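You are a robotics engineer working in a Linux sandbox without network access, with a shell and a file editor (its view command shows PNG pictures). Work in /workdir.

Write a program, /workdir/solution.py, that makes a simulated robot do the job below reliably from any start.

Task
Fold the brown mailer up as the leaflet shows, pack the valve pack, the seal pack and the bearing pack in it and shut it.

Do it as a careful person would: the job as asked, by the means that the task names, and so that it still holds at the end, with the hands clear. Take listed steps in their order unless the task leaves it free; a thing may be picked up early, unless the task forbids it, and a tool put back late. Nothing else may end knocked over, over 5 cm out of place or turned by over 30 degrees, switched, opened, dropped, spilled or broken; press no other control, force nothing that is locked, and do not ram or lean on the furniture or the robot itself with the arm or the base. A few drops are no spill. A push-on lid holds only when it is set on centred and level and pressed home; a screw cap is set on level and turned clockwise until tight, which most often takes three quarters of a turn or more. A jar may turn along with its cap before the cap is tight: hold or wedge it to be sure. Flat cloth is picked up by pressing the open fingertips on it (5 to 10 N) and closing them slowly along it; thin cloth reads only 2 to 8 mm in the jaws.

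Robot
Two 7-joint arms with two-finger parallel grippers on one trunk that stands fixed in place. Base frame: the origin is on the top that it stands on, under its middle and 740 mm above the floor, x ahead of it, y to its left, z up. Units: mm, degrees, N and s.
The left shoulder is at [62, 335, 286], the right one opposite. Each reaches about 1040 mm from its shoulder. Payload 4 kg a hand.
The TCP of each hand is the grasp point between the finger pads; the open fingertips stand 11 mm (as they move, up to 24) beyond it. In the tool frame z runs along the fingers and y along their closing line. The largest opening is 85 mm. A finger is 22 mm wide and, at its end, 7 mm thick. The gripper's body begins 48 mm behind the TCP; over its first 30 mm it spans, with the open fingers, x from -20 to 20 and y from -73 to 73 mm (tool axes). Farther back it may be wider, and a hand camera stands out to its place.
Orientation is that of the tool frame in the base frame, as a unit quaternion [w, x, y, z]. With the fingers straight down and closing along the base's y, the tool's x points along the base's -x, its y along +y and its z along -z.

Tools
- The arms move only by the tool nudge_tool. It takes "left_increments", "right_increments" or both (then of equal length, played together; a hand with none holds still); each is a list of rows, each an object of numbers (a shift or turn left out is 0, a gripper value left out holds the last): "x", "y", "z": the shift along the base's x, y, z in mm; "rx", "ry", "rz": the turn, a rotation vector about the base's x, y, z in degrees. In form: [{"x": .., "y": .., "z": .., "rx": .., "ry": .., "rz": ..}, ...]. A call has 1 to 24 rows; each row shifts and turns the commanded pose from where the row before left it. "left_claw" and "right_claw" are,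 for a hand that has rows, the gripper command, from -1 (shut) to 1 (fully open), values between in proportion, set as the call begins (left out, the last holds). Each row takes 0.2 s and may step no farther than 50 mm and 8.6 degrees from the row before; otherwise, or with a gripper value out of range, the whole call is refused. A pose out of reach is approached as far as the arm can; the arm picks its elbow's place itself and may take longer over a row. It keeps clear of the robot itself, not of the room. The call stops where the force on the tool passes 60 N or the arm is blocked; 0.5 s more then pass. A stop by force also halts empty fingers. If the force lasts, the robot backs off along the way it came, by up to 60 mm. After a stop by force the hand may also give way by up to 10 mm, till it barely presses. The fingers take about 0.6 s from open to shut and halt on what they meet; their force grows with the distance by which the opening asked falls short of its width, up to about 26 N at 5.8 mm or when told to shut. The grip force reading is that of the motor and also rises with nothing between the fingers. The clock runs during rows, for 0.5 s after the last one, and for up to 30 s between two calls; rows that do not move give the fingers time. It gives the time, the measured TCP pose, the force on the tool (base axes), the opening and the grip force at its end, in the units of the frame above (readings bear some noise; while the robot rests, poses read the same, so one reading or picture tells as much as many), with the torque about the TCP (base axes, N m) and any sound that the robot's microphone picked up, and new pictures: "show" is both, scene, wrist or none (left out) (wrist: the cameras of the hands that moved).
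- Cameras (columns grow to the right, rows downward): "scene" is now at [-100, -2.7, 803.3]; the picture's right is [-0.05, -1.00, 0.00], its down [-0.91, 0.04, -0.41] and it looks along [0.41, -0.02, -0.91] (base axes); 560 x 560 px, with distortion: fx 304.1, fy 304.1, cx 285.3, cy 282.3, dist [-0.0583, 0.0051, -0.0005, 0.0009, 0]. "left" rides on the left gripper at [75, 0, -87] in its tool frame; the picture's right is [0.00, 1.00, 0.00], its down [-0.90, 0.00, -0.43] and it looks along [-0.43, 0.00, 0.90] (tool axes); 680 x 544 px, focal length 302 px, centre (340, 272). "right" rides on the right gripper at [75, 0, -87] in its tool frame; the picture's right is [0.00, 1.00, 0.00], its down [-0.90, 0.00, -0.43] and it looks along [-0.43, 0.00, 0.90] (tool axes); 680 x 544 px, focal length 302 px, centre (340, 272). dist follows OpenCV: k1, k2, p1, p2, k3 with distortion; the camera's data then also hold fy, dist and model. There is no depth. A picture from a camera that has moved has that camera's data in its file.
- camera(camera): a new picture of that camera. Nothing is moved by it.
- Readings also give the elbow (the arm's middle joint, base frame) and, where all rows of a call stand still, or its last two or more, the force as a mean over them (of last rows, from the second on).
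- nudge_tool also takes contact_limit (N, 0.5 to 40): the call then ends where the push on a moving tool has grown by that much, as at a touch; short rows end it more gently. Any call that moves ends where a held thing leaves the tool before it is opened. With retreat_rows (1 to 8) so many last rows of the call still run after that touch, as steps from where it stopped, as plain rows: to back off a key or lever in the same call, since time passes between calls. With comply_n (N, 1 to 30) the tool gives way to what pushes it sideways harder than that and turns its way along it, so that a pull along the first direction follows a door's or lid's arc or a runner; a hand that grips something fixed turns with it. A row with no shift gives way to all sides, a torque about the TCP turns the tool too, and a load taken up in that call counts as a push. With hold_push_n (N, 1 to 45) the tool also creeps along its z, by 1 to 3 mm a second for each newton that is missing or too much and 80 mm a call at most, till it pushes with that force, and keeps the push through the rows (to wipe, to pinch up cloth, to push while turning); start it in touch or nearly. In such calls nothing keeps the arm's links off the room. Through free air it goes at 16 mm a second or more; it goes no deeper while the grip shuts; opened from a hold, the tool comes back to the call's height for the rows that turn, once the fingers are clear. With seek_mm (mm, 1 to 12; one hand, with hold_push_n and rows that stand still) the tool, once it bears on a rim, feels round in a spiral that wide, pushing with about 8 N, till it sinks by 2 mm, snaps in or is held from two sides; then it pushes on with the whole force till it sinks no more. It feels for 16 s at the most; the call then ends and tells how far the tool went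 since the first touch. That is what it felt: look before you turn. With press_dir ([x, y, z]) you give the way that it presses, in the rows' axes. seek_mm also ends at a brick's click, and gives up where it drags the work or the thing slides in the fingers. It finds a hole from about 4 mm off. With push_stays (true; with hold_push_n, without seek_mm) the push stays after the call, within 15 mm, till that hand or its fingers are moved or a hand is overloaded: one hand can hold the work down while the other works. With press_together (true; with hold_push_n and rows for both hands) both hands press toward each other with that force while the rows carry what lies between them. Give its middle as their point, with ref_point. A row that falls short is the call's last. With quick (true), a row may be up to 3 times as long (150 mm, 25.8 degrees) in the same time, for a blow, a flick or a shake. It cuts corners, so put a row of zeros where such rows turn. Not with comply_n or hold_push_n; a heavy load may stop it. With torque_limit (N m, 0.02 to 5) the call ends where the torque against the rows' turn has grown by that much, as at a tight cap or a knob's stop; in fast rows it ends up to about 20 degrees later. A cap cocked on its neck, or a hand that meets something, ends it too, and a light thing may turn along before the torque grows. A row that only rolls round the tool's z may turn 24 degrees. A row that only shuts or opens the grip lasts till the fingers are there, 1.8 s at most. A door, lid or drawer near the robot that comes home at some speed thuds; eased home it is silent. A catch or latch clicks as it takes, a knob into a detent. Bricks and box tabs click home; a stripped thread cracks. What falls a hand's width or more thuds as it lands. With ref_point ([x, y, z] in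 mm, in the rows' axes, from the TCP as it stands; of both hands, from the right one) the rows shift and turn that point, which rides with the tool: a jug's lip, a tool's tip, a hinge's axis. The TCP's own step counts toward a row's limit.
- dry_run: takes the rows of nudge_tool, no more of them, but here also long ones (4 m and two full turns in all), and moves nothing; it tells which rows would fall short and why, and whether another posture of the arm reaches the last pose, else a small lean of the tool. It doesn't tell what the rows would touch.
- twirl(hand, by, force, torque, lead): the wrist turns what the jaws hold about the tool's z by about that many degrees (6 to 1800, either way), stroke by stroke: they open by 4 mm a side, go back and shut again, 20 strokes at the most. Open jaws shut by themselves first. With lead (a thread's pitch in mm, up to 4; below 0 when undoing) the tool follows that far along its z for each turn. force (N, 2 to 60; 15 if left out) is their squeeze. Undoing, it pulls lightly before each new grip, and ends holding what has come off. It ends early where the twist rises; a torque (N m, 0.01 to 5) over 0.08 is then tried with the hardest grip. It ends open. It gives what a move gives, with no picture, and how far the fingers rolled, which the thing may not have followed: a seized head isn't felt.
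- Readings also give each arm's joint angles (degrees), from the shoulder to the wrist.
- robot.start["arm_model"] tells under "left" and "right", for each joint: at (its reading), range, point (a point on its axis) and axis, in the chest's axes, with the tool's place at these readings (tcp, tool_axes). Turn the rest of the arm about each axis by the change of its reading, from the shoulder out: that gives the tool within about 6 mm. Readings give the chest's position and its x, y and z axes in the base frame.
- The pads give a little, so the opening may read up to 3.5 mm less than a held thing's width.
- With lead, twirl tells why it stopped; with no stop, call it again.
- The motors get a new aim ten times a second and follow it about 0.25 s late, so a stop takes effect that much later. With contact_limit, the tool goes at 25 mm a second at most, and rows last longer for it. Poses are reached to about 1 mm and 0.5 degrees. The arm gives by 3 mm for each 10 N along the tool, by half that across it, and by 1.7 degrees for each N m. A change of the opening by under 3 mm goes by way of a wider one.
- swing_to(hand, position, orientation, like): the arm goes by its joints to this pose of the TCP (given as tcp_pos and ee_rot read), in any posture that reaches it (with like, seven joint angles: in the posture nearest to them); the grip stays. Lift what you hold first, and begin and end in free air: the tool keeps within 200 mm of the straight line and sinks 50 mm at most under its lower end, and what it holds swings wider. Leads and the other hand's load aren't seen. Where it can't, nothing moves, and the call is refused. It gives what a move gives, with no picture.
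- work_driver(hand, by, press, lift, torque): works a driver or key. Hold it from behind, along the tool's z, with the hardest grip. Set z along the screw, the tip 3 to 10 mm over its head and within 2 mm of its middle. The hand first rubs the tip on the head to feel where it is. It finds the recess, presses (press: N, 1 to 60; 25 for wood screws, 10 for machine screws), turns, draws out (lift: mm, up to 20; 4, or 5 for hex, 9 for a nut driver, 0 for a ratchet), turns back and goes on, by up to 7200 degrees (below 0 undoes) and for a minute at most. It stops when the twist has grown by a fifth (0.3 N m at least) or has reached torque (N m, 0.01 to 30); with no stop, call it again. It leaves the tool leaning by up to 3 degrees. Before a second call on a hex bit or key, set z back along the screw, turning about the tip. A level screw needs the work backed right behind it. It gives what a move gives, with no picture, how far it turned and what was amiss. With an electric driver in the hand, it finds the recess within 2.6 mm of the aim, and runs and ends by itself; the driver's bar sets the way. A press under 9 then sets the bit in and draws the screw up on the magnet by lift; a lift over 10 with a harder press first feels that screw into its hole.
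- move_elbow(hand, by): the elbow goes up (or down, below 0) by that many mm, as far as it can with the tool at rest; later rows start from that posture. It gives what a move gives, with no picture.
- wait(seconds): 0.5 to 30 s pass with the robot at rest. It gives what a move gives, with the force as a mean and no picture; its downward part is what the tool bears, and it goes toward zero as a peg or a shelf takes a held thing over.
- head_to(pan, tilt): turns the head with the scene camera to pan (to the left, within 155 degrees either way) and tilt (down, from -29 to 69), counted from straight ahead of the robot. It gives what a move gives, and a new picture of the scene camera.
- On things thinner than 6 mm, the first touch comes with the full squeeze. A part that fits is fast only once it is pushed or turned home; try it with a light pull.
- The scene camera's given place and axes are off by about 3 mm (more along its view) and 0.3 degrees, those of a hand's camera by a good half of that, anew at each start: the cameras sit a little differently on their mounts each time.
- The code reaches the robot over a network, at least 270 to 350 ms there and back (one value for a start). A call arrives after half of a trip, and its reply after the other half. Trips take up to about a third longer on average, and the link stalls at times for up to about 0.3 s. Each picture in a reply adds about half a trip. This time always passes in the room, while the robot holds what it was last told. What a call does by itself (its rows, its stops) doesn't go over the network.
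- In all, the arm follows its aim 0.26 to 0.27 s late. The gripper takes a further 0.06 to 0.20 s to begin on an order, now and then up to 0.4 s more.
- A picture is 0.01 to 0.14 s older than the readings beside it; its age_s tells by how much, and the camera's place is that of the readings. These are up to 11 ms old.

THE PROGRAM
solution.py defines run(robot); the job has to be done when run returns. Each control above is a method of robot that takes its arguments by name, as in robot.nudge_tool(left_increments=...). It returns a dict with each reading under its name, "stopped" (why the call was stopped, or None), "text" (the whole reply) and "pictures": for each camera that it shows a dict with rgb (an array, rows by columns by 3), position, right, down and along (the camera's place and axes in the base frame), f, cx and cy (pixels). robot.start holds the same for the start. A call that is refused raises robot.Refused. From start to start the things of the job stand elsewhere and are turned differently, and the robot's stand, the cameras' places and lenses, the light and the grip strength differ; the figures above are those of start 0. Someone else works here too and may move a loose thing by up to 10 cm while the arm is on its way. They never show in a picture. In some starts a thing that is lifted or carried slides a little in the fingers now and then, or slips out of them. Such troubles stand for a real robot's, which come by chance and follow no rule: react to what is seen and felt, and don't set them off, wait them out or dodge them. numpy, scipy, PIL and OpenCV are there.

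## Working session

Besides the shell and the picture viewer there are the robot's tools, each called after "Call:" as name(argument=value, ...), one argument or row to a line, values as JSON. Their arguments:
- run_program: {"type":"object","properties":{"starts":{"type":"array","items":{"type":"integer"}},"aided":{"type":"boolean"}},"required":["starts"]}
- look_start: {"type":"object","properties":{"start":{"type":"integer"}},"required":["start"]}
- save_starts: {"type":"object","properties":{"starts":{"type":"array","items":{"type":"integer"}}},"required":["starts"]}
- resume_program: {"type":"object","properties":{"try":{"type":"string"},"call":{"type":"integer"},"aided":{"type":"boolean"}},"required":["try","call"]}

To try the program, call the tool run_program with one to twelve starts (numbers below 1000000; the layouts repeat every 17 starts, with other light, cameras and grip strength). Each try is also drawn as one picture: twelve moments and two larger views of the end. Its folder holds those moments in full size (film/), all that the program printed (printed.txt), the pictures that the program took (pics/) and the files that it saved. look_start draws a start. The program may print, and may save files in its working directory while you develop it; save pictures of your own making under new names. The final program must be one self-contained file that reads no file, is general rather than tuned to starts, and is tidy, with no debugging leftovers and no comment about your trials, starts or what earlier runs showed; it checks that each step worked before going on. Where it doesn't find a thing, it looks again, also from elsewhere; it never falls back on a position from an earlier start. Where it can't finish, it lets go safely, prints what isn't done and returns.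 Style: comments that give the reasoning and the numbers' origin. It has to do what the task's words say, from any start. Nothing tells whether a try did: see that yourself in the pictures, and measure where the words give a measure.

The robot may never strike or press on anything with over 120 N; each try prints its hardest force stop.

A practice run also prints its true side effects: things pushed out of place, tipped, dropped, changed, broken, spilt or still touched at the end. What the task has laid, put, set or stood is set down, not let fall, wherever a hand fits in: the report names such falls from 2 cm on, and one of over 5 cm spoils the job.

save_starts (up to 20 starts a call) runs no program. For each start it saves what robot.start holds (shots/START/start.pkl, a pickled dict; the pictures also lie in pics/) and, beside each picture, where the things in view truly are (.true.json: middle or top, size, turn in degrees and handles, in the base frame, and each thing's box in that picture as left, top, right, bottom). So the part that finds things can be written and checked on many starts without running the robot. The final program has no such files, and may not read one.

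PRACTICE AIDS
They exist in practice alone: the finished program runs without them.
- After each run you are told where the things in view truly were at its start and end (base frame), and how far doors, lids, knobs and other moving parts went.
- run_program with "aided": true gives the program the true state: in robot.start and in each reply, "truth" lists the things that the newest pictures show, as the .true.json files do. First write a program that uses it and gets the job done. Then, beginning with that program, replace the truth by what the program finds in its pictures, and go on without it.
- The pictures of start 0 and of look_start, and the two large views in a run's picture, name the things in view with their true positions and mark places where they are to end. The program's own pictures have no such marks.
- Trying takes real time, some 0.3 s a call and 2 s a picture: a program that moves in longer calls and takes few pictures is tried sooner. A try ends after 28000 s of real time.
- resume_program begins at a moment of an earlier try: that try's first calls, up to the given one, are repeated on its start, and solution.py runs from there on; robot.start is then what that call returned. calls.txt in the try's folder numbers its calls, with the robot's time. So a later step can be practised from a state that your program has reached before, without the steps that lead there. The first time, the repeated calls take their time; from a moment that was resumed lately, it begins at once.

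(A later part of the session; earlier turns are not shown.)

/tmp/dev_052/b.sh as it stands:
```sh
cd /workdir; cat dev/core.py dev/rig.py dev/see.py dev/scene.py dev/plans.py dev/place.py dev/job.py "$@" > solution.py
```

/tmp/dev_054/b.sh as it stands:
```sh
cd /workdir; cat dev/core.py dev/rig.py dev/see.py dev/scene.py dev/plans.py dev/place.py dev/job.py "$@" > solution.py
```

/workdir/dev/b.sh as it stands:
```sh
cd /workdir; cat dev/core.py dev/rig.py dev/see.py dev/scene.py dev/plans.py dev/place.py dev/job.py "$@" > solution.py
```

Call:
resume_program(
  try="058_start98",
  call=273,
)

```text
start 98: the program ran to its end; ended at 589 s after 39 calls; force stops 0; side effects: none; picture: runs/060_start98/film.png
truly, at the start (base frame, mm): brown mailer middle [244.0, 449.0, 2.0], turned -147.0 degrees; valve pack middle [528.0, 603.0, 10.0], turned -179.0 degrees; brown mailer inside top [246.0, 446.0, 3.0], turned -147.0 degrees; seal pack middle [533.0, 455.0, 9.0], turned 157.0 degrees; bearing pack middle [167.0, 127.0, 9.0], turned -71.0 degrees; brown mailer left back ear middle [409.0, 441.0, 2.0], turned to 0.0 degrees (shut 90.0, open 0.0); brown mailer left outer wall middle [361.0, 525.0, 2.0], turned to 0.0 degrees (shut 90.0, open 0.0); brown mailer left wall top middle [391.0, 544.0, 2.0], turned to 0.0 degrees (shut 90.0, open 0.0); brown mailer left inner wall middle [420.0, 562.0, 2.0], turned to 0.0 degrees (shut 90.0, open 0.0); brown mailer left lid wing middle [451.0, 350.0, 2.0], turned to 0.0 degrees (shut 90.0, open 0.0); brown mailer back wall middle [297.0, 367.0, 2.0], turned to -0.0 degrees (shut 90.0, open 0.0); brown mailer left front ear middle [305.0, 604.0, 2.0], turned to -0.0 degrees (shut 90.0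, open 0.0); leaflet middle [591.0, 112.0, 133.0], turned -123.0 degrees; brown mailer lid middle [349.0, 286.0, 2.0], turned to -0.0 degrees (shut 90.0, open 0.0); brown mailer front wall middle [191.0, 532.0, 2.0], turned to 0.0 degrees (shut 90.0, open 0.0); brown mailer tuck flap middle [399.0, 208.0, 2.0], turned to -0.0 degrees (shut 90.0, open 0.0)
truly, at the end (base frame, mm): brown mailer middle [344.0, 236.0, 2.0], turned 57.0 degrees; valve pack middle [570.0, 620.0, 10.0], turned -150.0 degrees; brown mailer inside top [340.0, 239.0, 3.0], turned 57.0 degrees; seal pack middle [636.0, 524.0, 9.0], turned -161.0 degrees; bearing pack middle [92.0, 103.0, 9.0], turned -95.0 degrees; brown mailer right inner wall middle [426.0, 365.0, 82.0], turned to 52.1 degrees (shut 90.0, open 0.0); brown mailer right front ear middle [446.0, 305.0, 40.0], turned to 75.2 degrees (shut 90.0, open 0.0); brown mailer front wall middle [409.0, 195.0, 31.0], turned to 70.2 degrees (shut 90.0, open 0.0); brown mailer right wall top middle [427.0, 367.0, 49.0], turned to 0.6 degrees (shut 90.0, open 0.0); leaflet middle [591.0, 112.0, 133.0], turned -123.0 degrees; brown mailer right outer wall middle [414.0, 346.0, 24.0], turned to 45.6 degrees (shut 90.0, open 0.0); brown mailer right lid wing middle [296.0, 410.0, 112.0], turned to 0.1 degrees (shut 90.0, open 0.0); brown mailer lid middle [232.0, 308.0, 111.0], turned to -0.3 degrees (shut 90.0, open 0.0); brown mailer right back ear middle [356.0, 362.0, 42.0], turned to 75.7 degrees (shut 90.0, open 0.0); brown mailer tuck flap middle [191.0, 334.0, 190.0], turned to 0.0 degrees (shut 90.0, open 0.0); brown mailer left inner wall middle [259.0, 104.0, 81.0], turned to 46.6 degrees (shut 90.0, open 0.0)
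truly, parts that move: brown mailer left back ear turns from 90 (shut) to 0 (open) degrees: 0 at the start, 0 to 99.6 on the way, 59.8 at the end; brown mailer left outer wall turns from 90 (shut) to 0 (open) degrees: 0 at the start, -0.1 to 95.3 on the way, 44.3 at the end; brown mailer left wall top turns from 90 (shut) to 0 (open) degrees: 0 at the start, -1.4 to 12.3 on the way, 1.2 at the end; brown mailer left inner wall turns from 90 (shut) to 0 (open) degrees: 0 at the start, 0 to 97.6 on the way, 46.6 at the end; brown mailer left lid wing turns from 90 (shut) to 0 (open) degrees: 0 at the start, 0 to 0.9 on the way, 0.8 at the end; brown mailer back wall turns from 90 (shut) to 0 (open) degrees: -0 at the start, -0.1 to 137.9 on the way, 58.9 at the end; brown mailer left front ear turns from 90 (shut) to 0 (open) degrees: -0 at the start, -0.6 to 146.4 on the way, 77.1 at the end; brown mailer lid turns from 90 (shut) to 0 (open) degrees: -0 at the start, -0.4 to 5 on the way, -0.3 at the end
bend_outer_lifting_-1 !!(the arms find no way to work together)@273 drag bend_outer_lifting_-1 stand_back [312 588s] cpu 8
```

```bash
cd /workdir; sh dev/b.sh dev/dbg.py; rm -rf snap61; mkdir snap61; cp dev/{core,rig,see,scene,plans,place,job,dbg}.py snap61
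```

```text
(no output)
```

Call:
run_program(
  starts=[102,104,105,106,107,108,109,111,112,115,116,118],
)

```text
start 102: the program ran to its end; ended at 823 s after 427 calls; force stops 0; side effects: none; picture: runs/061_start102/film.png
truly, at the start (base frame, mm): brown mailer middle [254.0, -21.0, 2.0], turned 81.0 degrees; valve pack middle [294.0, -363.0, 10.0], turned 155.0 degrees; brown mailer inside top [250.0, -20.0, 3.0], turned 81.0 degrees; seal pack middle [110.0, -218.0, 9.0], turned 10.0 degrees; bearing pack middle [166.0, 316.0, 9.0], turned 117.0 degrees; brown mailer right front ear middle [370.0, 98.0, 2.0], turned to -0.0 degrees (shut 90.0, open 0.0); brown mailer front wall middle [351.0, -35.0, 2.0], turned to 0.0 degrees (shut 90.0, open 0.0); brown mailer right outer wall middle [275.0, 118.0, 2.0], turned to 0.0 degrees (shut 90.0, open 0.0); brown mailer right wall top middle [280.0, 152.0, 2.0], turned to 0.0 degrees (shut 90.0, open 0.0); brown mailer right inner wall middle [285.0, 186.0, 2.0], turned to 0.0 degrees (shut 90.0, open 0.0); brown mailer left front ear middle [330.0, -168.0, 2.0], turned to -0.0 degrees (shut 90.0, open 0.0); brown mailer right back ear middle [178.0, 127.0, 2.0], turned to 0.0 degrees (shut 90.0, open 0.0)
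truly, at the end (base frame, mm): brown mailer middle [338.0, -3.0, 2.0], turned 91.0 degrees; brown mailer inside top [334.0, -3.0, 3.0], turned 91.0 degrees; brown mailer left wall top middle [339.0, -108.0, 65.0], turned to 89.3 degrees (shut 90.0, open 0.0); brown mailer right wall top middle [337.0, 102.0, 65.0], turned to 87.6 degrees (shut 90.0, open 0.0); brown mailer left outer wall middle [339.0, -112.0, 33.0], turned to 89.6 degrees (shut 90.0, open 0.0); brown mailer left lid wing middle [340.0, -97.0, 39.0], turned to 97.7 degrees (shut 90.0, open 0.0); brown mailer left inner wall middle [339.0, -105.0, 34.0], turned to 90.1 degrees (shut 90.0, open 0.0); brown mailer right outer wall middle [337.0, 105.0, 33.0], turned to 89.6 degrees (shut 90.0, open 0.0); brown mailer right lid wing middle [338.0, 91.0, 39.0], turned to 96.3 degrees (shut 90.0, open 0.0); brown mailer right inner wall middle [337.0, 98.0, 34.0], turned to 91.7 degrees (shut 90.0, open 0.0); brown mailer lid middle [338.0, -3.0, 62.0], turned to 90.8 degrees (shut 90.0, open 0.0); brown mailer front wall middle [405.0, -3.0, 33.0], turned to 89.1 degrees (shut 90.0, open 0.0); brown mailer tuck flap middle [402.0, -3.0, 32.0], turned to 88.8 degrees (shut 90.0, open 0.0); brown mailer back wall middle [273.0, -4.0, 33.0], turned to 91.2 degrees (shut 90.0, open 0.0)
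truly, parts that move: brown mailer right front ear turns from 90 (shut) to 0 (open) degrees: -0 at the start, -3.7 to 143.3 on the way, 90 at the end; brown mailer front wall turns from 90 (shut) to 0 (open) degrees: 0 at the start, -38.4 to 136.5 on the way, 89.1 at the end; brown mailer right outer wall turns from 90 (shut) to 0 (open) degrees: 0 at the start, -1.5 to 95.2 on the way, 89.6 at the end; brown mailer right wall top turns from 90 (shut) to 0 (open) degrees: 0 at the start, -1.6 to 88.2 on the way, 87.6 at the end; brown mailer right inner wall turns from 90 (shut) to 0 (open) degrees: 0 at the start, 0 to 139 on the way, 91.7 at the end; brown mailer left front ear turns from 90 (shut) to 0 (open) degrees: -0 at the start, -3.7 to 143.3 on the way, 89.6 at the end; brown mailer right back ear turns from 90 (shut) to 0 (open) degrees: 0 at the start, 0 to 149.7 on the way, 90 at the end; brown mailer left wall top turns from 90 (shut) to 0 (open) degrees: 0 at the start, -1.6 to 90.9 on the way, 89.3 at the end
carry_seal_berths carry_bearing_berths fold_wing_1 fold_wing_-1 bend_tuck_folding push_lid shut stand_back [427 823s] cpu 96

start 104: the program ran to its end; ended at 888 s after 450 calls; force stops 0; side effects: none; picture: runs/061_start104/film.png
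truly, at the start (base frame, mm): brown mailer middle [258.0, -68.0, 2.0], turned 55.0 degrees; valve pack middle [274.0, -342.0, 10.0], turned -24.0 degrees; brown mailer inside top [255.0, -65.0, 3.0], turned 55.0 degrees; seal pack middle [16.0, -231.0, 9.0], turned -80.0 degrees; bearing pack middle [165.0, 264.0, 9.0], turned 178.0 degrees; brown mailer right front ear middle [415.0, -12.0, 2.0], turned to -0.0 degrees (shut 90.0, open 0.0); brown mailer right inner wall middle [378.0, 104.0, 2.0], turned to 0.0 degrees (shut 90.0, open 0.0); brown mailer right wall top middle [358.0, 76.0, 2.0], turned to 0.0 degrees (shut 90.0, open 0.0); brown mailer right outer wall middle [338.0, 47.0, 2.0], turned to 0.0 degrees (shut 90.0, open 0.0); brown mailer front wall middle [339.0, -123.0, 2.0], turned to 0.0 degrees (shut 90.0, open 0.0)
truly, at the end (base frame, mm): brown mailer middle [337.0, -2.0, 2.0], turned 88.0 degrees; brown mailer left wall top middle [333.0, -108.0, 64.0], turned to 91.9 degrees (shut 90.0, open 0.0); brown mailer right wall top middle [341.0, 103.0, 64.0], turned to 92.1 degrees (shut 90.0, open 0.0); brown mailer left outer wall middle [332.0, -111.0, 33.0], turned to 89.6 degrees (shut 90.0, open 0.0); brown mailer right outer wall middle [341.0, 106.0, 33.0], turned to 89.6 degrees (shut 90.0, open 0.0); brown mailer left lid wing middle [331.0, -96.0, 39.0], turned to 98.6 degrees (shut 90.0, open 0.0); brown mailer right lid wing middle [338.0, 92.0, 39.0], turned to 96.9 degrees (shut 90.0, open 0.0); brown mailer left inner wall middle [333.0, -104.0, 33.0], turned to 87.5 degrees (shut 90.0, open 0.0); brown mailer right inner wall middle [341.0, 99.0, 33.0], turned to 87.3 degrees (shut 90.0, open 0.0); brown mailer lid middle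 [334.0, -2.0, 62.0], turned to 93.0 degrees (shut 90.0, open 0.0); brown mailer front wall middle [403.0, -5.0, 33.0], turned to 90.7 degrees (shut 90.0, open 0.0); brown mailer tuck flap middle [399.0, -5.0, 32.0], turned to 86.4 degrees (shut 90.0, open 0.0); brown mailer back wall middle [270.0, 0.0, 33.0], turned to 89.0 degrees (shut 90.0, open 0.0)
truly, parts that move: brown mailer right front ear turns from 90 (shut) to 0 (open) degrees: -0 at the start, -5.7 to 141.4 on the way, 90 at the end; brown mailer right inner wall turns from 90 (shut) to 0 (open) degrees: 0 at the start, 0 to 137.9 on the way, 87.3 at the end; brown mailer right wall top turns from 90 (shut) to 0 (open) degrees: 0 at the start, -1.5 to 93.8 on the way, 92.1 at the end; brown mailer right outer wall turns from 90 (shut) to 0 (open) degrees: 0 at the start, -1.6 to 94.8 on the way, 89.6 at the end; brown mailer front wall turns from 90 (shut) to 0 (open) degrees: 0 at the start, -39.4 to 137.6 on the way, 90.7 at the end; brown mailer left front ear turns from 90 (shut) to 0 (open) degrees: -0 at the start, -5.7 to 144.1 on the way, 89.6 at the end; brown mailer right back ear turns from 90 (shut) to 0 (open) degrees: 0 at the start, -0.8 to 150.5 on the way, 90 at the end; brown mailer left outer wall turns from 90 (shut) to 0 (open) degrees: 0 at the start, -1.6 to 96 on the way, 89.6 at the end
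carry_bearing_berths fold_wing_1 fold_wing_-1 bend_tuck_folding bend_tuck_folding push_lid shut stand_back [450 888s] cpu 110

start 105: the program ran to its end; ended at 954 s after 489 calls; force stops 0; side effects: none; picture: runs/061_start105/film.png
truly, at the start (base frame, mm): brown mailer middle [221.0, 333.0, 2.0], turned 111.0 degrees; valve pack middle [210.0, -64.0, 10.0], turned 154.0 degrees; brown mailer inside top [218.0, 331.0, 3.0], turned 111.0 degrees; seal pack middle [130.0, 55.0, 9.0], turned 161.0 degrees; bearing pack middle [66.0, 654.0, 9.0], turned 27.0 degrees; brown mailer left inner wall middle [297.0, 138.0, 2.0], turned to 0.0 degrees (shut 90.0, open 0.0); brown mailer left wall top middle [285.0, 170.0, 2.0], turned to 0.0 degrees (shut 90.0, open 0.0); brown mailer left outer wall middle [272.0, 202.0, 2.0], turned to 0.0 degrees (shut 90.0, open 0.0); brown mailer left front ear middle [360.0, 242.0, 2.0], turned to -0.0 degrees (shut 90.0, open 0.0); brown mailer left back ear middle [180.0, 172.0, 2.0], turned to 0.0 degrees (shut 90.0, open 0.0); brown mailer right front ear middle [262.0, 493.0, 2.0], turned to -0.0 degrees (shut 90.0, open 0.0); brown mailer front wall middle [312.0, 368.0, 2.0], turned to 0.0 degrees (shut 90.0, open 0.0); brown mailer left lid wing middle [83.0, 149.0, 2.0], turned to 0.0 degrees (shut 90.0, open 0.0); brown mailer right outer wall middle [170.0, 463.0, 2.0], turned to 0.0 degrees (shut 90.0, open 0.0); brown mailer back wall middle [130.0, 297.0, 2.0], turned to -0.0 degrees (shut 90.0, open 0.0)
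truly, at the end (base frame, mm): brown mailer middle [341.0, 2.0, 2.0], turned 90.0 degrees; brown mailer right wall top middle [341.0, 107.0, 64.0], turned to 91.5 degrees (shut 90.0, open 0.0); brown mailer left wall top middle [341.0, -103.0, 65.0], turned to 89.4 degrees (shut 90.0, open 0.0); brown mailer left front ear middle [378.0, -103.0, 31.0], turned to 89.6 degrees (shut 90.0, open 0.0); brown mailer right outer wall middle [341.0, 111.0, 33.0], turned to 89.6 degrees (shut 90.0, open 0.0); brown mailer right inner wall middle [341.0, 103.0, 33.0], turned to 87.8 degrees (shut 90.0, open 0.0); brown mailer right lid wing middle [337.0, 96.0, 39.0], turned to 97.0 degrees (shut 90.0, open 0.0); brown mailer left outer wall middle [341.0, -107.0, 33.0], turned to 89.6 degrees (shut 90.0, open 0.0); brown mailer left inner wall middle [341.0, -99.0, 34.0], turned to 90.0 degrees (shut 90.0, open 0.0); brown mailer left lid wing middle [337.0, -92.0, 39.0], turned to 96.6 degrees (shut 90.0, open 0.0); brown mailer right back ear middle [303.0, 107.0, 34.0], turned to 89.6 degrees (shut 90.0, open 0.0); brown mailer lid middle [336.0, 2.0, 62.0], turned to 95.6 degrees (shut 90.0, open 0.0); brown mailer front wall middle [407.0, 2.0, 33.0], turned to 90.7 degrees (shut 90.0, open 0.0); brown mailer tuck flap middle [403.0, 2.0, 32.0], turned to 83.5 degrees (shut 90.0, open 0.0); brown mailer back wall middle [273.0, 2.0, 33.0], turned to 86.4 degrees (shut 90.0, open 0.0)
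truly, parts that move: brown mailer left inner wall turns from 90 (shut) to 0 (open) degrees: 0 at the start, 0 to 139.9 on the way, 90 at the end; brown mailer left wall top turns from 90 (shut) to 0 (open) degrees: 0 at the start, -1.5 to 90.9 on the way, 89.4 at the end; brown mailer left outer wall turns from 90 (shut) to 0 (open) degrees: 0 at the start, -1.9 to 96.5 on the way, 89.6 at the end; brown mailer left front ear turns from 90 (shut) to 0 (open) degrees: -0 at the start, -3.4 to 146.9 on the way, 89.6 at the end; brown mailer left back ear turns from 90 (shut) to 0 (open) degrees: 0 at the start, 0 to 150.8 on the way, 90 at the end; brown mailer right front ear turns from 90 (shut) to 0 (open) degrees: -0 at the start, -3.4 to 144 on the way, 89.6 at the end; brown mailer front wall turns from 90 (shut) to 0 (open) degrees: 0 at the start, -39 to 136.3 on the way, 90.7 at the end; brown mailer left lid wing turns from 90 (shut) to 0 (open) degrees: 0 at the start, 0 to 161.6 on the way, 96.6 at the end
carry_seal_berths carry_bearing_berths fold_wing_1 fold_wing_-1 bend_tuck_folding push_lid shut stand_back [489 953s] cpu 105

start 106: the program ran to its end; ended at 950 s after 496 calls; force stops 0; side effects: none; picture: runs/061_start106/film.png
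truly, at the start (base frame, mm): brown mailer middle [187.0, 92.0, 2.0], turned 100.0 degrees; valve pack middle [141.0, -209.0, 10.0], turned -161.0 degrees; brown mailer inside top [183.0, 92.0, 3.0], turned 100.0 degrees; seal pack middle [201.0, -358.0, 9.0], turned -116.0 degrees; bearing pack middle [213.0, 423.0, 9.0], turned -112.0 degrees; brown mailer right front ear middle [260.0, 241.0, 2.0], turned to -0.0 degrees (shut 90.0, open 0.0); brown mailer front wall middle [283.0, 109.0, 2.0], turned to 0.0 degrees (shut 90.0, open 0.0); brown mailer left front ear middle [305.0, -24.0, 2.0], turned to -0.0 degrees (shut 90.0, open 0.0); brown mailer left inner wall middle [222.0, -114.0, 2.0], turned to 0.0 degrees (shut 90.0, open 0.0); brown mailer left wall top middle [216.0, -80.0, 2.0], turned to 0.0 degrees (shut 90.0, open 0.0); brown mailer left outer wall middle [211.0, -46.0, 2.0], turned to 0.0 degrees (shut 90.0, open 0.0); brown mailer right outer wall middle [163.0, 230.0, 2.0], turned to 0.0 degrees (shut 90.0, open 0.0); brown mailer right wall top middle [157.0, 265.0, 2.0], turned to 0.0 degrees (shut 90.0, open 0.0); brown mailer right inner wall middle [152.0, 298.0, 2.0], turned to 0.0 degrees (shut 90.0, open 0.0)
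truly, at the end (base frame, mm): brown mailer right wall top middle [343.0, 104.0, 65.0], turned to 89.5 degrees (shut 90.0, open 0.0); brown mailer left wall top middle [341.0, -106.0, 65.0], turned to 83.9 degrees (shut 90.0, open 0.0); brown mailer right outer wall middle [343.0, 107.0, 33.0], turned to 89.6 degrees (shut 90.0, open 0.0); brown mailer left outer wall middle [341.0, -110.0, 33.0], turned to 89.6 degrees (shut 90.0, open 0.0); brown mailer right lid wing middle [341.0, 93.0, 39.0], turned to 97.1 degrees (shut 90.0, open 0.0); brown mailer right inner wall middle [343.0, 100.0, 34.0], turned to 89.9 degrees (shut 90.0, open 0.0); brown mailer left inner wall middle [341.0, -102.0, 34.0], turned to 95.4 degrees (shut 90.0, open 0.0); brown mailer lid middle [339.0, -1.0, 62.0], turned to 93.2 degrees (shut 90.0, open 0.0); brown mailer front wall middle [408.0, -2.0, 33.0], turned to 90.8 degrees (shut 90.0, open 0.0); brown mailer tuck flap middle [404.0, -2.0, 32.0], turned to 86.1 degrees (shut 90.0, open 0.0); brown mailer back wall middle [275.0, 0.0, 33.0], turned to 88.8 degrees (shut 90.0, open 0.0)
truly, parts that move: brown mailer right front ear turns from 90 (shut) to 0 (open) degrees: -0 at the start, -3.9 to 137.6 on the way, 89.6 at the end; brown mailer front wall turns from 90 (shut) to 0 (open) degrees: 0 at the start, -38.7 to 136.6 on the way, 90.8 at the end; brown mailer left front ear turns from 90 (shut) to 0 (open) degrees: -0 at the start, -3.9 to 143.5 on the way, 90 at the end; brown mailer left inner wall turns from 90 (shut) to 0 (open) degrees: 0 at the start, 0 to 136.3 on the way, 95.4 at the end; brown mailer left wall top turns from 90 (shut) to 0 (open) degrees: 0 at the start, -1.2 to 84.3 on the way, 83.9 at the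 end; brown mailer left outer wall turns from 90 (shut) to 0 (open) degrees: 0 at the start, -1.8 to 95.3 on the way, 89.6 at the end; brown mailer right outer wall turns from 90 (shut) to 0 (open) degrees: 0 at the start, -1.8 to 94.7 on the way, 89.6 at the end; brown mailer right wall top turns from 90 (shut) to 0 (open) degrees: 0 at the start, -1.5 to 91.3 on the way, 89.5 at the end
carry_bearing_berths fold_wing_1 fold_wing_-1 bend_tuck_folding push_lid shut shut stand_back [496 950s] cpu 100

start 107: the program ran to its end; ended at 952 s after 484 calls; force stops 0; side effects: none; picture: runs/061_start107/film.png
truly, at the start (base frame, mm): brown mailer middle [253.0, 398.0, 2.0], turned -160.0 degrees; valve pack middle [508.0, 626.0, 10.0], turned -87.0 degrees; brown mailer inside top [254.0, 394.0, 3.0], turned -160.0 degrees; seal pack middle [574.0, 382.0, 9.0], turned -91.0 degrees; bearing pack middle [90.0, 158.0, 9.0], turned 1.0 degrees; leaflet middle [526.0, 15.0, 133.0], turned -129.0 degrees; brown mailer tuck flap middle [351.0, 128.0, 2.0], turned to -0.0 degrees (shut 90.0, open 0.0); brown mailer left inner wall middle [450.0, 469.0, 2.0], turned to 0.0 degrees (shut 90.0, open 0.0); brown mailer left wall top middle [417.0, 457.0, 2.0], turned to 0.0 degrees (shut 90.0, open 0.0); brown mailer left outer wall middle [385.0, 445.0, 2.0], turned to 0.0 degrees (shut 90.0, open 0.0); brown mailer left front ear middle [347.0, 535.0, 2.0], turned to -0.0 degrees (shut 90.0, open 0.0); brown mailer lid middle [319.0, 215.0, 2.0], turned to -0.0 degrees (shut 90.0, open 0.0); brown mailer left back ear middle [413.0, 353.0, 2.0], turned to 0.0 degrees (shut 90.0, open 0.0); brown mailer right lid wing middle [206.0, 173.0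, 2.0], turned to 0.0 degrees (shut 90.0, open 0.0); brown mailer left lid wing middle [433.0, 254.0, 2.0], turned to 0.0 degrees (shut 90.0, open 0.0); brown mailer front wall middle [220.0, 490.0, 2.0], turned to 0.0 degrees (shut 90.0, open 0.0)
truly, at the end (base frame, mm): brown mailer middle [304.0, 238.0, 2.0], turned 65.0 degrees; brown mailer inside top [300.0, 240.0, 3.0], turned 65.0 degrees; brown mailer right wall top middle [348.0, 334.0, 64.0], turned to 92.3 degrees (shut 90.0, open 0.0); brown mailer lid middle [304.0, 238.0, 62.0], turned to 90.8 degrees (shut 90.0, open 0.0); brown mailer front wall middle [365.0, 210.0, 33.0], turned to 89.1 degrees (shut 90.0, open 0.0); leaflet middle [526.0, 15.0, 133.0], turned -129.0 degrees; brown mailer right lid wing middle [344.0, 325.0, 39.0], turned to 94.3 degrees (shut 90.0, open 0.0); brown mailer right inner wall middle [346.0, 330.0, 33.0], turned to 87.1 degrees (shut 90.0, open 0.0); brown mailer right outer wall middle [349.0, 337.0, 33.0], turned to 89.6 degrees (shut 90.0, open 0.0); brown mailer left wall top middle [260.0, 143.0, 65.0], turned to 78.5 degrees (shut 90.0, open 0.0); brown mailer left front ear middle [293.0, 127.0, 32.0], turned to 89.6 degrees (shut 90.0, open 0.0); brown mailer left lid wing middle [265.0, 152.0, 39.0], turned to 96.0 degrees (shut 90.0, open 0.0); brown mailer left inner wall middle [261.0, 146.0, 35.0], turned to 100.8 degrees (shut 90.0, open 0.0); brown mailer back wall middle [244.0, 266.0, 33.0], turned to 91.2 degrees (shut 90.0, open 0.0); brown mailer left outer wall middle [258.0, 140.0, 33.0], turned to 89.7 degrees (shut 90.0, open 0.0)
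truly, parts that move: brown mailer tuck flap turns from 90 (shut) to 0 (open) degrees: -0 at the start, -1.4 to 115.2 on the way, 88.8 at the end; brown mailer left inner wall turns from 90 (shut) to 0 (open) degrees: 0 at the start, 0 to 140 on the way, 100.8 at the end; brown mailer left wall top turns from 90 (shut) to 0 (open) degrees: 0 at the start, -1.4 to 80.2 on the way, 78.5 at the end; brown mailer left outer wall turns from 90 (shut) to 0 (open) degrees: 0 at the start, -0.1 to 96.5 on the way, 89.7 at the end; brown mailer left front ear turns from 90 (shut) to 0 (open) degrees: -0 at the start, -3.1 to 147.1 on the way, 89.6 at the end; brown mailer lid turns from 90 (shut) to 0 (open) degrees: -0 at the start, -12.2 to 90.8 on the way, 90.8 at the end; brown mailer left back ear turns from 90 (shut) to 0 (open) degrees: 0 at the start, 0 to 152 on the way, 89.6 at the end; brown mailer right lid wing turns from 90 (shut) to 0 (open) degrees: 0 at the start, -0.2 to 157.9 on the way, 94.3 at the end
carry_seal_berths carry_bearing_berths fold_wing_1 fold_wing_-1 bend_tuck_folding push_lid shut stand_back [484 952s] cpu 124

start 108: the program ran to its end; ended at 60 s after 11 calls; force stops 0; side effects: none; picture: runs/061_start108/film.png
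truly, at the start (base frame, mm): brown mailer middle [128.0, -138.0, 2.0], turned -92.0 degrees; valve pack middle [91.0, 211.0, 10.0], turned 97.0 degrees; brown mailer inside top [132.0, -139.0, 3.0], turned -92.0 degrees; seal pack middle [377.0, 52.0, 9.0], turned 171.0 degrees; bearing pack middle [250.0, -430.0, 9.0], turned 32.0 degrees; leaflet middle [572.0, -74.0, 133.0], turned -90.0 degrees; brown mailer tuck flap middle [415.0, -148.0, 2.0], turned to -0.0 degrees (shut 90.0, open 0.0); brown mailer left lid wing middle [328.0, -24.0, 2.0], turned to 0.0 degrees (shut 90.0, open 0.0); brown mailer lid middle [322.0, -145.0, 2.0], turned to -0.0 degrees (shut 90.0, open 0.0); brown mailer right lid wing middle [320.0, -265.0, 2.0], turned to 0.0 degrees (shut 90.0, open 0.0); brown mailer left back ear middle [229.0, -7.0, 2.0], turned to 0.0 degrees (shut 90.0, open 0.0)
truly, at the end (base frame, mm): brown mailer middle [128.0, -138.0, 2.0], turned -92.0 degrees; valve pack middle [91.0, 211.0, 10.0], turned 97.0 degrees; brown mailer inside top [132.0, -139.0, 3.0], turned -92.0 degrees; seal pack middle [377.0, 52.0, 9.0], turned 171.0 degrees; bearing pack middle [250.0, -430.0, 9.0], turned 32.0 degrees; leaflet middle [572.0, -74.0, 133.0], turned -90.0 degrees; brown mailer tuck flap middle [415.0, -148.0, 2.0], turned to -0.0 degrees (shut 90.0, open 0.0); brown mailer right lid wing middle [320.0, -265.0, 2.0], turned to 0.0 degrees (shut 90.0, open 0.0); brown mailer lid middle [322.0, -145.0, 2.0], turned to -0.0 degrees (shut 90.0, open 0.0); brown mailer right back ear middle [220.0, -276.0, 2.0], turned to 0.0 degrees (shut 90.0, open 0.0); brown mailer back wall middle [226.0, -142.0, 2.0], turned to -0.0 degrees (shut 90.0, open 0.0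); brown mailer left lid wing middle [328.0, -24.0, 2.0], turned to 0.0 degrees (shut 90.0, open 0.0); brown mailer left back ear middle [229.0, -7.0, 2.0], turned to 0.0 degrees (shut 90.0, open 0.0); brown mailer right outer wall middle [123.0, -278.0, 2.0], turned to 0.0 degrees (shut 90.0, open 0.0); brown mailer right wall top middle [122.0, -313.0, 2.0], turned to 0.0 degrees (shut 90.0, open 0.0)
truly, parts that move: brown mailer tuck flap turns from 90 (shut) to 0 (open) degrees: -0 at the start, -0 to -0 on the way, -0 at the end; brown mailer left lid wing turns from 90 (shut) to 0 (open) degrees: 0 at the start, 0 to 0 on the way, 0 at the end; brown mailer lid turns from 90 (shut) to 0 (open) degrees: -0 at the start, -0 to -0 on the way, -0 at the end; brown mailer right lid wing turns from 90 (shut) to 0 (open) degrees: 0 at the start, 0 to 0 on the way, 0 at the end; brown mailer left back ear turns from 90 (shut) to 0 (open) degrees: 0 at the start, 0 to 0 on the way, 0 at the end; brown mailer right back ear turns from 90 (shut) to 0 (open) degrees: 0 at the start, 0 to 0 on the way, 0 at the end; brown mailer back wall turns from 90 (shut) to 0 (open) degrees: -0 at the start, -0 to -0 on the way, -0 at the end; brown mailer right outer wall turns from 90 (shut) to 0 (open) degrees: 0 at the start, 0 to 0 on the way, 0 at the end
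Stopped: there is no room to work on the mailer. Not done: raise the front and back walls; fold the ears in; raise the outer walls; roll the inner walls into their slots; pack the three packs; fold the lid's wings and tuck flap; shut the lid.
stand_back [11 60s] cpu 59

start 109: the program ran to its end; ended at 940 s after 510 calls; force stops 0; side effects: none; picture: runs/061_start109/film.png
truly, at the start (base frame, mm): brown mailer middle [198.0, 139.0, 2.0], turned 110.0 degrees; valve pack middle [143.0, -157.0, 10.0], turned 176.0 degrees; brown mailer inside top [194.0, 137.0, 3.0], turned 110.0 degrees; seal pack middle [272.0, -175.0, 9.0], turned 134.0 degrees; bearing pack middle [249.0, 392.0, 9.0], turned -139.0 degrees; brown mailer left front ear middle [335.0, 46.0, 2.0], turned to -0.0 degrees (shut 90.0, open 0.0); brown mailer left inner wall middle [271.0, -57.0, 2.0], turned to 0.0 degrees (shut 90.0, open 0.0); brown mailer left wall top middle [259.0, -25.0, 2.0], turned to 0.0 degrees (shut 90.0, open 0.0); brown mailer left outer wall middle [247.0, 8.0, 2.0], turned to 0.0 degrees (shut 90.0, open 0.0); brown mailer right front ear middle [241.0, 299.0, 2.0], turned to -0.0 degrees (shut 90.0, open 0.0); brown mailer front wall middle [289.0, 173.0, 2.0], turned to 0.0 degrees (shut 90.0, open 0.0); brown mailer left back ear middle [154.0, -21.0, 2.0], turned to 0.0 degrees (shut 90.0, open 0.0); brown mailer right wall top middle [137.0, 303.0, 2.0], turned to 0.0 degrees (shut 90.0, open 0.0); brown mailer right inner wall middle [125.0, 335.0, 2.0], turned to 0.0 degrees (shut 90.0, open 0.0); brown mailer right outer wall middle [149.0, 270.0, 2.0], turned to 0.0 degrees (shut 90.0, open 0.0); brown mailer back wall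 middle [106.0, 105.0, 2.0], turned to 0.0 degrees (shut 90.0, open 0.0)
truly, at the end (base frame, mm): brown mailer left wall top middle [339.0, -110.0, 65.0], turned to 86.7 degrees (shut 90.0, open 0.0); brown mailer right wall top middle [336.0, 101.0, 64.0], turned to 91.7 degrees (shut 90.0, open 0.0); brown mailer left front ear middle [376.0, -109.0, 31.0], turned to 89.6 degrees (shut 90.0, open 0.0); brown mailer left outer wall middle [339.0, -113.0, 33.0], turned to 89.6 degrees (shut 90.0, open 0.0); brown mailer left lid wing middle [336.0, -101.0, 39.0], turned to 91.4 degrees (shut 90.0, open 0.0); brown mailer left inner wall middle [339.0, -106.0, 34.0], turned to 92.6 degrees (shut 90.0, open 0.0); brown mailer right outer wall middle [336.0, 104.0, 33.0], turned to 89.6 degrees (shut 90.0, open 0.0); brown mailer right lid wing middle [333.0, 90.0, 39.0], turned to 95.5 degrees (shut 90.0, open 0.0); brown mailer right inner wall middle [336.0, 97.0, 33.0], turned to 87.7 degrees (shut 90.0, open 0.0); brown mailer right back ear middle [298.0, 100.0, 33.0], turned to 89.6 degrees (shut 90.0, open 0.0); brown mailer lid middle [334.0, -5.0, 62.0], turned to 94.2 degrees (shut 90.0, open 0.0); brown mailer front wall middle [404.0, -4.0, 33.0], turned to 90.9 degrees (shut 90.0, open 0.0); brown mailer tuck flap middle [400.0, -4.0, 32.0], turned to 85.1 degrees (shut 90.0, open 0.0); brown mailer back wall middle [270.0, -6.0, 33.0], turned to 87.8 degrees (shut 90.0, open 0.0)
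truly, parts that move: brown mailer left front ear turns from 90 (shut) to 0 (open) degrees: -0 at the start, -5.4 to 146.7 on the way, 89.6 at the end; brown mailer left inner wall turns from 90 (shut) to 0 (open) degrees: 0 at the start, 0 to 135.1 on the way, 92.6 at the end; brown mailer left wall top turns from 90 (shut) to 0 (open) degrees: 0 at the start, -1.4 to 87.6 on the way, 86.7 at the end; brown mailer left outer wall turns from 90 (shut) to 0 (open) degrees: 0 at the start, -1.4 to 96.7 on the way, 89.6 at the end; brown mailer right front ear turns from 90 (shut) to 0 (open) degrees: -0 at the start, -5.4 to 144.2 on the way, 89.6 at the end; brown mailer front wall turns from 90 (shut) to 0 (open) degrees: 0 at the start, -38.1 to 137.4 on the way, 90.9 at the end; brown mailer left back ear turns from 90 (shut) to 0 (open) degrees: 0 at the start, -0.6 to 151 on the way, 90 at the end; brown mailer right wall top turns from 90 (shut) to 0 (open) degrees: 0 at the start, -1.5 to 94.1 on the way, 91.7 at the end
carry_bearing_berths fold_wing_1 fold_wing_-1 bend_tuck_folding push_lid shut shut stand_back [510 940s] cpu 107

start 111: the program ran to its end; ended at 966 s after 507 calls; force stops 0; side effects: none; picture: runs/061_start111/film.png
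truly, at the start (base frame, mm): brown mailer middle [157.0, -6.0, 2.0], turned 109.0 degrees; valve pack middle [289.0, -363.0, 10.0], turned 142.0 degrees; brown mailer inside top [153.0, -7.0, 3.0], turned 109.0 degrees; seal pack middle [184.0, -382.0, 9.0], turned 93.0 degrees; bearing pack middle [291.0, 244.0, 9.0], turned -39.0 degrees; brown mailer front wall middle [249.0, 27.0, 2.0], turned to 0.0 degrees (shut 90.0, open 0.0); brown mailer left front ear middle [293.0, -101.0, 2.0], turned to -0.0 degrees (shut 90.0, open 0.0); brown mailer right front ear middle [203.0, 153.0, 2.0], turned to -0.0 degrees (shut 90.0, open 0.0); brown mailer left outer wall middle [203.0, -138.0, 2.0], turned to 0.0 degrees (shut 90.0, open 0.0); brown mailer left wall top middle [215.0, -171.0, 2.0], turned to 0.0 degrees (shut 90.0, open 0.0); brown mailer left inner wall middle [226.0, -203.0, 2.0], turned to 0.0 degrees (shut 90.0, open 0.0); brown mailer right outer wall middle [110.0, 126.0, 2.0], turned to 0.0 degrees (shut 90.0, open 0.0); brown mailer right wall top middle [99.0, 159.0, 2.0], turned to 0.0 degrees (shut 90.0, open 0.0); brown mailer back wall middle [64.0, -39.0, 2.0], turned to -0.0 degrees (shut 90.0, open 0.0); brown mailer left back ear middle [110.0, -165.0, 2.0], turned to 0.0 degrees (shut 90.0, open 0.0); brown mailer right inner wall middle [87.0, 191.0, 2.0], turned to 0.0 degrees (shut 90.0, open 0.0)
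truly, at the end (base frame, mm): brown mailer middle [322.0, 3.0, 2.0], turned 91.0 degrees; brown mailer right wall top middle [321.0, 108.0, 64.0], turned to 91.8 degrees (shut 90.0, open 0.0); brown mailer left wall top middle [324.0, -102.0, 65.0], turned to 89.4 degrees (shut 90.0, open 0.0); brown mailer right front ear middle [357.0, 108.0, 31.0], turned to 89.6 degrees (shut 90.0, open 0.0); brown mailer left front ear middle [360.0, -102.0, 31.0], turned to 89.6 degrees (shut 90.0, open 0.0); brown mailer right outer wall middle [321.0, 111.0, 33.0], turned to 89.6 degrees (shut 90.0, open 0.0); brown mailer left outer wall middle [324.0, -106.0, 33.0], turned to 89.6 degrees (shut 90.0, open 0.0); brown mailer right lid wing middle [318.0, 97.0, 39.0], turned to 96.3 degrees (shut 90.0, open 0.0); brown mailer right inner wall middle [321.0, 104.0, 33.0], turned to 87.6 degrees (shut 90.0, open 0.0); brown mailer left inner wall middle [323.0, -99.0, 34.0], turned to 90.0 degrees (shut 90.0, open 0.0); brown mailer left lid wing middle [320.0, -91.0, 39.0], turned to 98.0 degrees (shut 90.0, open 0.0); brown mailer lid middle [318.0, 3.0, 62.0], turned to 94.0 degrees (shut 90.0, open 0.0); brown mailer front wall middle [388.0, 4.0, 33.0], turned to 90.6 degrees (shut 90.0, open 0.0); brown mailer tuck flap middle [384.0, 4.0, 32.0], turned to 85.3 degrees (shut 90.0, open 0.0); brown mailer back wall middle [254.0, 2.0, 33.0], turned to 88.0 degrees (shut 90.0, open 0.0)
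truly, parts that move: brown mailer front wall turns from 90 (shut) to 0 (open) degrees: 0 at the start, -38.5 to 136.6 on the way, 90.6 at the end; brown mailer left front ear turns from 90 (shut) to 0 (open) degrees: -0 at the start, -4 to 146.7 on the way, 89.6 at the end; brown mailer right front ear turns from 90 (shut) to 0 (open) degrees: -0 at the start, -4 to 151.3 on the way, 89.6 at the end; brown mailer left outer wall turns from 90 (shut) to 0 (open) degrees: 0 at the start, -2 to 95.8 on the way, 89.6 at the end; brown mailer left wall top turns from 90 (shut) to 0 (open) degrees: 0 at the start, -1.2 to 90.9 on the way, 89.4 at the end; brown mailer left inner wall turns from 90 (shut) to 0 (open) degrees: 0 at the start, 0 to 138.6 on the way, 90 at the end; brown mailer right outer wall turns from 90 (shut) to 0 (open) degrees: 0 at the start, -1.8 to 94.9 on the way, 89.6 at the end; brown mailer right wall top turns from 90 (shut) to 0 (open) degrees: 0 at the start, -1.5 to 93.7 on the way, 91.8 at the end
carry_seal_berths carry_bearing_berths fold_wing_1 fold_wing_-1 bend_tuck_folding push_lid shut stand_back [507 966s] cpu 119

start 112: the program ran to its end; ended at 930 s after 467 calls; force stops 0; side effects: none; picture: runs/061_start112/film.png
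truly, at the start (base frame, mm): brown mailer middle [185.0, -153.0, 2.0], turned -85.0 degrees; valve pack middle [43.0, 184.0, 10.0], turned -47.0 degrees; brown mailer inside top [189.0, -153.0, 3.0], turned -85.0 degrees; seal pack middle [245.0, 156.0, 9.0], turned 175.0 degrees; bearing pack middle [254.0, -447.0, 9.0], turned -15.0 degrees; brown mailer left lid wing middle [370.0, -16.0, 2.0], turned to 0.0 degrees (shut 90.0, open 0.0); brown mailer left back ear middle [270.0, -11.0, 2.0], turned to 0.0 degrees (shut 90.0, open 0.0); brown mailer lid middle [379.0, -136.0, 2.0], turned to -0.0 degrees (shut 90.0, open 0.0); brown mailer tuck flap middle [472.0, -128.0, 2.0], turned to -0.0 degrees (shut 90.0, open 0.0); brown mailer back wall middle [283.0, -145.0, 2.0], turned to -0.0 degrees (shut 90.0, open 0.0); brown mailer left outer wall middle [173.0, -14.0, 2.0], turned to 0.0 degrees (shut 90.0, open 0.0); brown mailer left wall top middle [170.0, 21.0, 2.0], turned to 0.0 degrees (shut 90.0, open 0.0); brown mailer left inner wall middle [167.0, 55.0, 2.0], turned to 0.0 degrees (shut 90.0, open 0.0); brown mailer right lid wing middle [391.0, -256.0, 2.0], turned to 0.0 degrees (shut 90.0, open 0.0); leaflet middle [602.0, -231.0, 133.0], turned -93.0 degrees; brown mailer right back ear middle [294.0, -279.0, 2.0], turned to 0.0 degrees (shut 90.0, open 0.0)
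truly, at the end (base frame, mm): brown mailer middle [339.0, -1.0, 2.0], turned 90.0 degrees; brown mailer inside top [335.0, -1.0, 3.0], turned 90.0 degrees; leaflet middle [602.0, -231.0, 133.0], turned -93.0 degrees; brown mailer left wall top middle [340.0, -106.0, 65.0], turned to 88.8 degrees (shut 90.0, open 0.0); brown mailer right wall top middle [338.0, 104.0, 65.0], turned to 88.9 degrees (shut 90.0, open 0.0); brown mailer left outer wall middle [340.0, -110.0, 33.0], turned to 89.6 degrees (shut 90.0, open 0.0); brown mailer left inner wall middle [340.0, -102.0, 34.0], turned to 90.5 degrees (shut 90.0, open 0.0); brown mailer left lid wing middle [335.0, -95.0, 39.0], turned to 96.4 degrees (shut 90.0, open 0.0); brown mailer right outer wall middle [338.0, 108.0, 33.0], turned to 89.6 degrees (shut 90.0, open 0.0); brown mailer right inner wall middle [338.0, 100.0, 34.0], turned to 90.5 degrees (shut 90.0, open 0.0); brown mailer right back ear middle [300.0, 104.0, 34.0], turned to 89.5 degrees (shut 90.0, open 0.0); brown mailer lid middle [333.0, -1.0, 62.0], turned to 96.1 degrees (shut 90.0, open 0.0); brown mailer front wall middle [405.0, 0.0, 33.0], turned to 90.5 degrees (shut 90.0, open 0.0); brown mailer tuck flap middle [400.0, 0.0, 32.0], turned to 82.9 degrees (shut 90.0, open 0.0); brown mailer back wall middle [270.0, -2.0, 33.0], turned to 85.9 degrees (shut 90.0, open 0.0)
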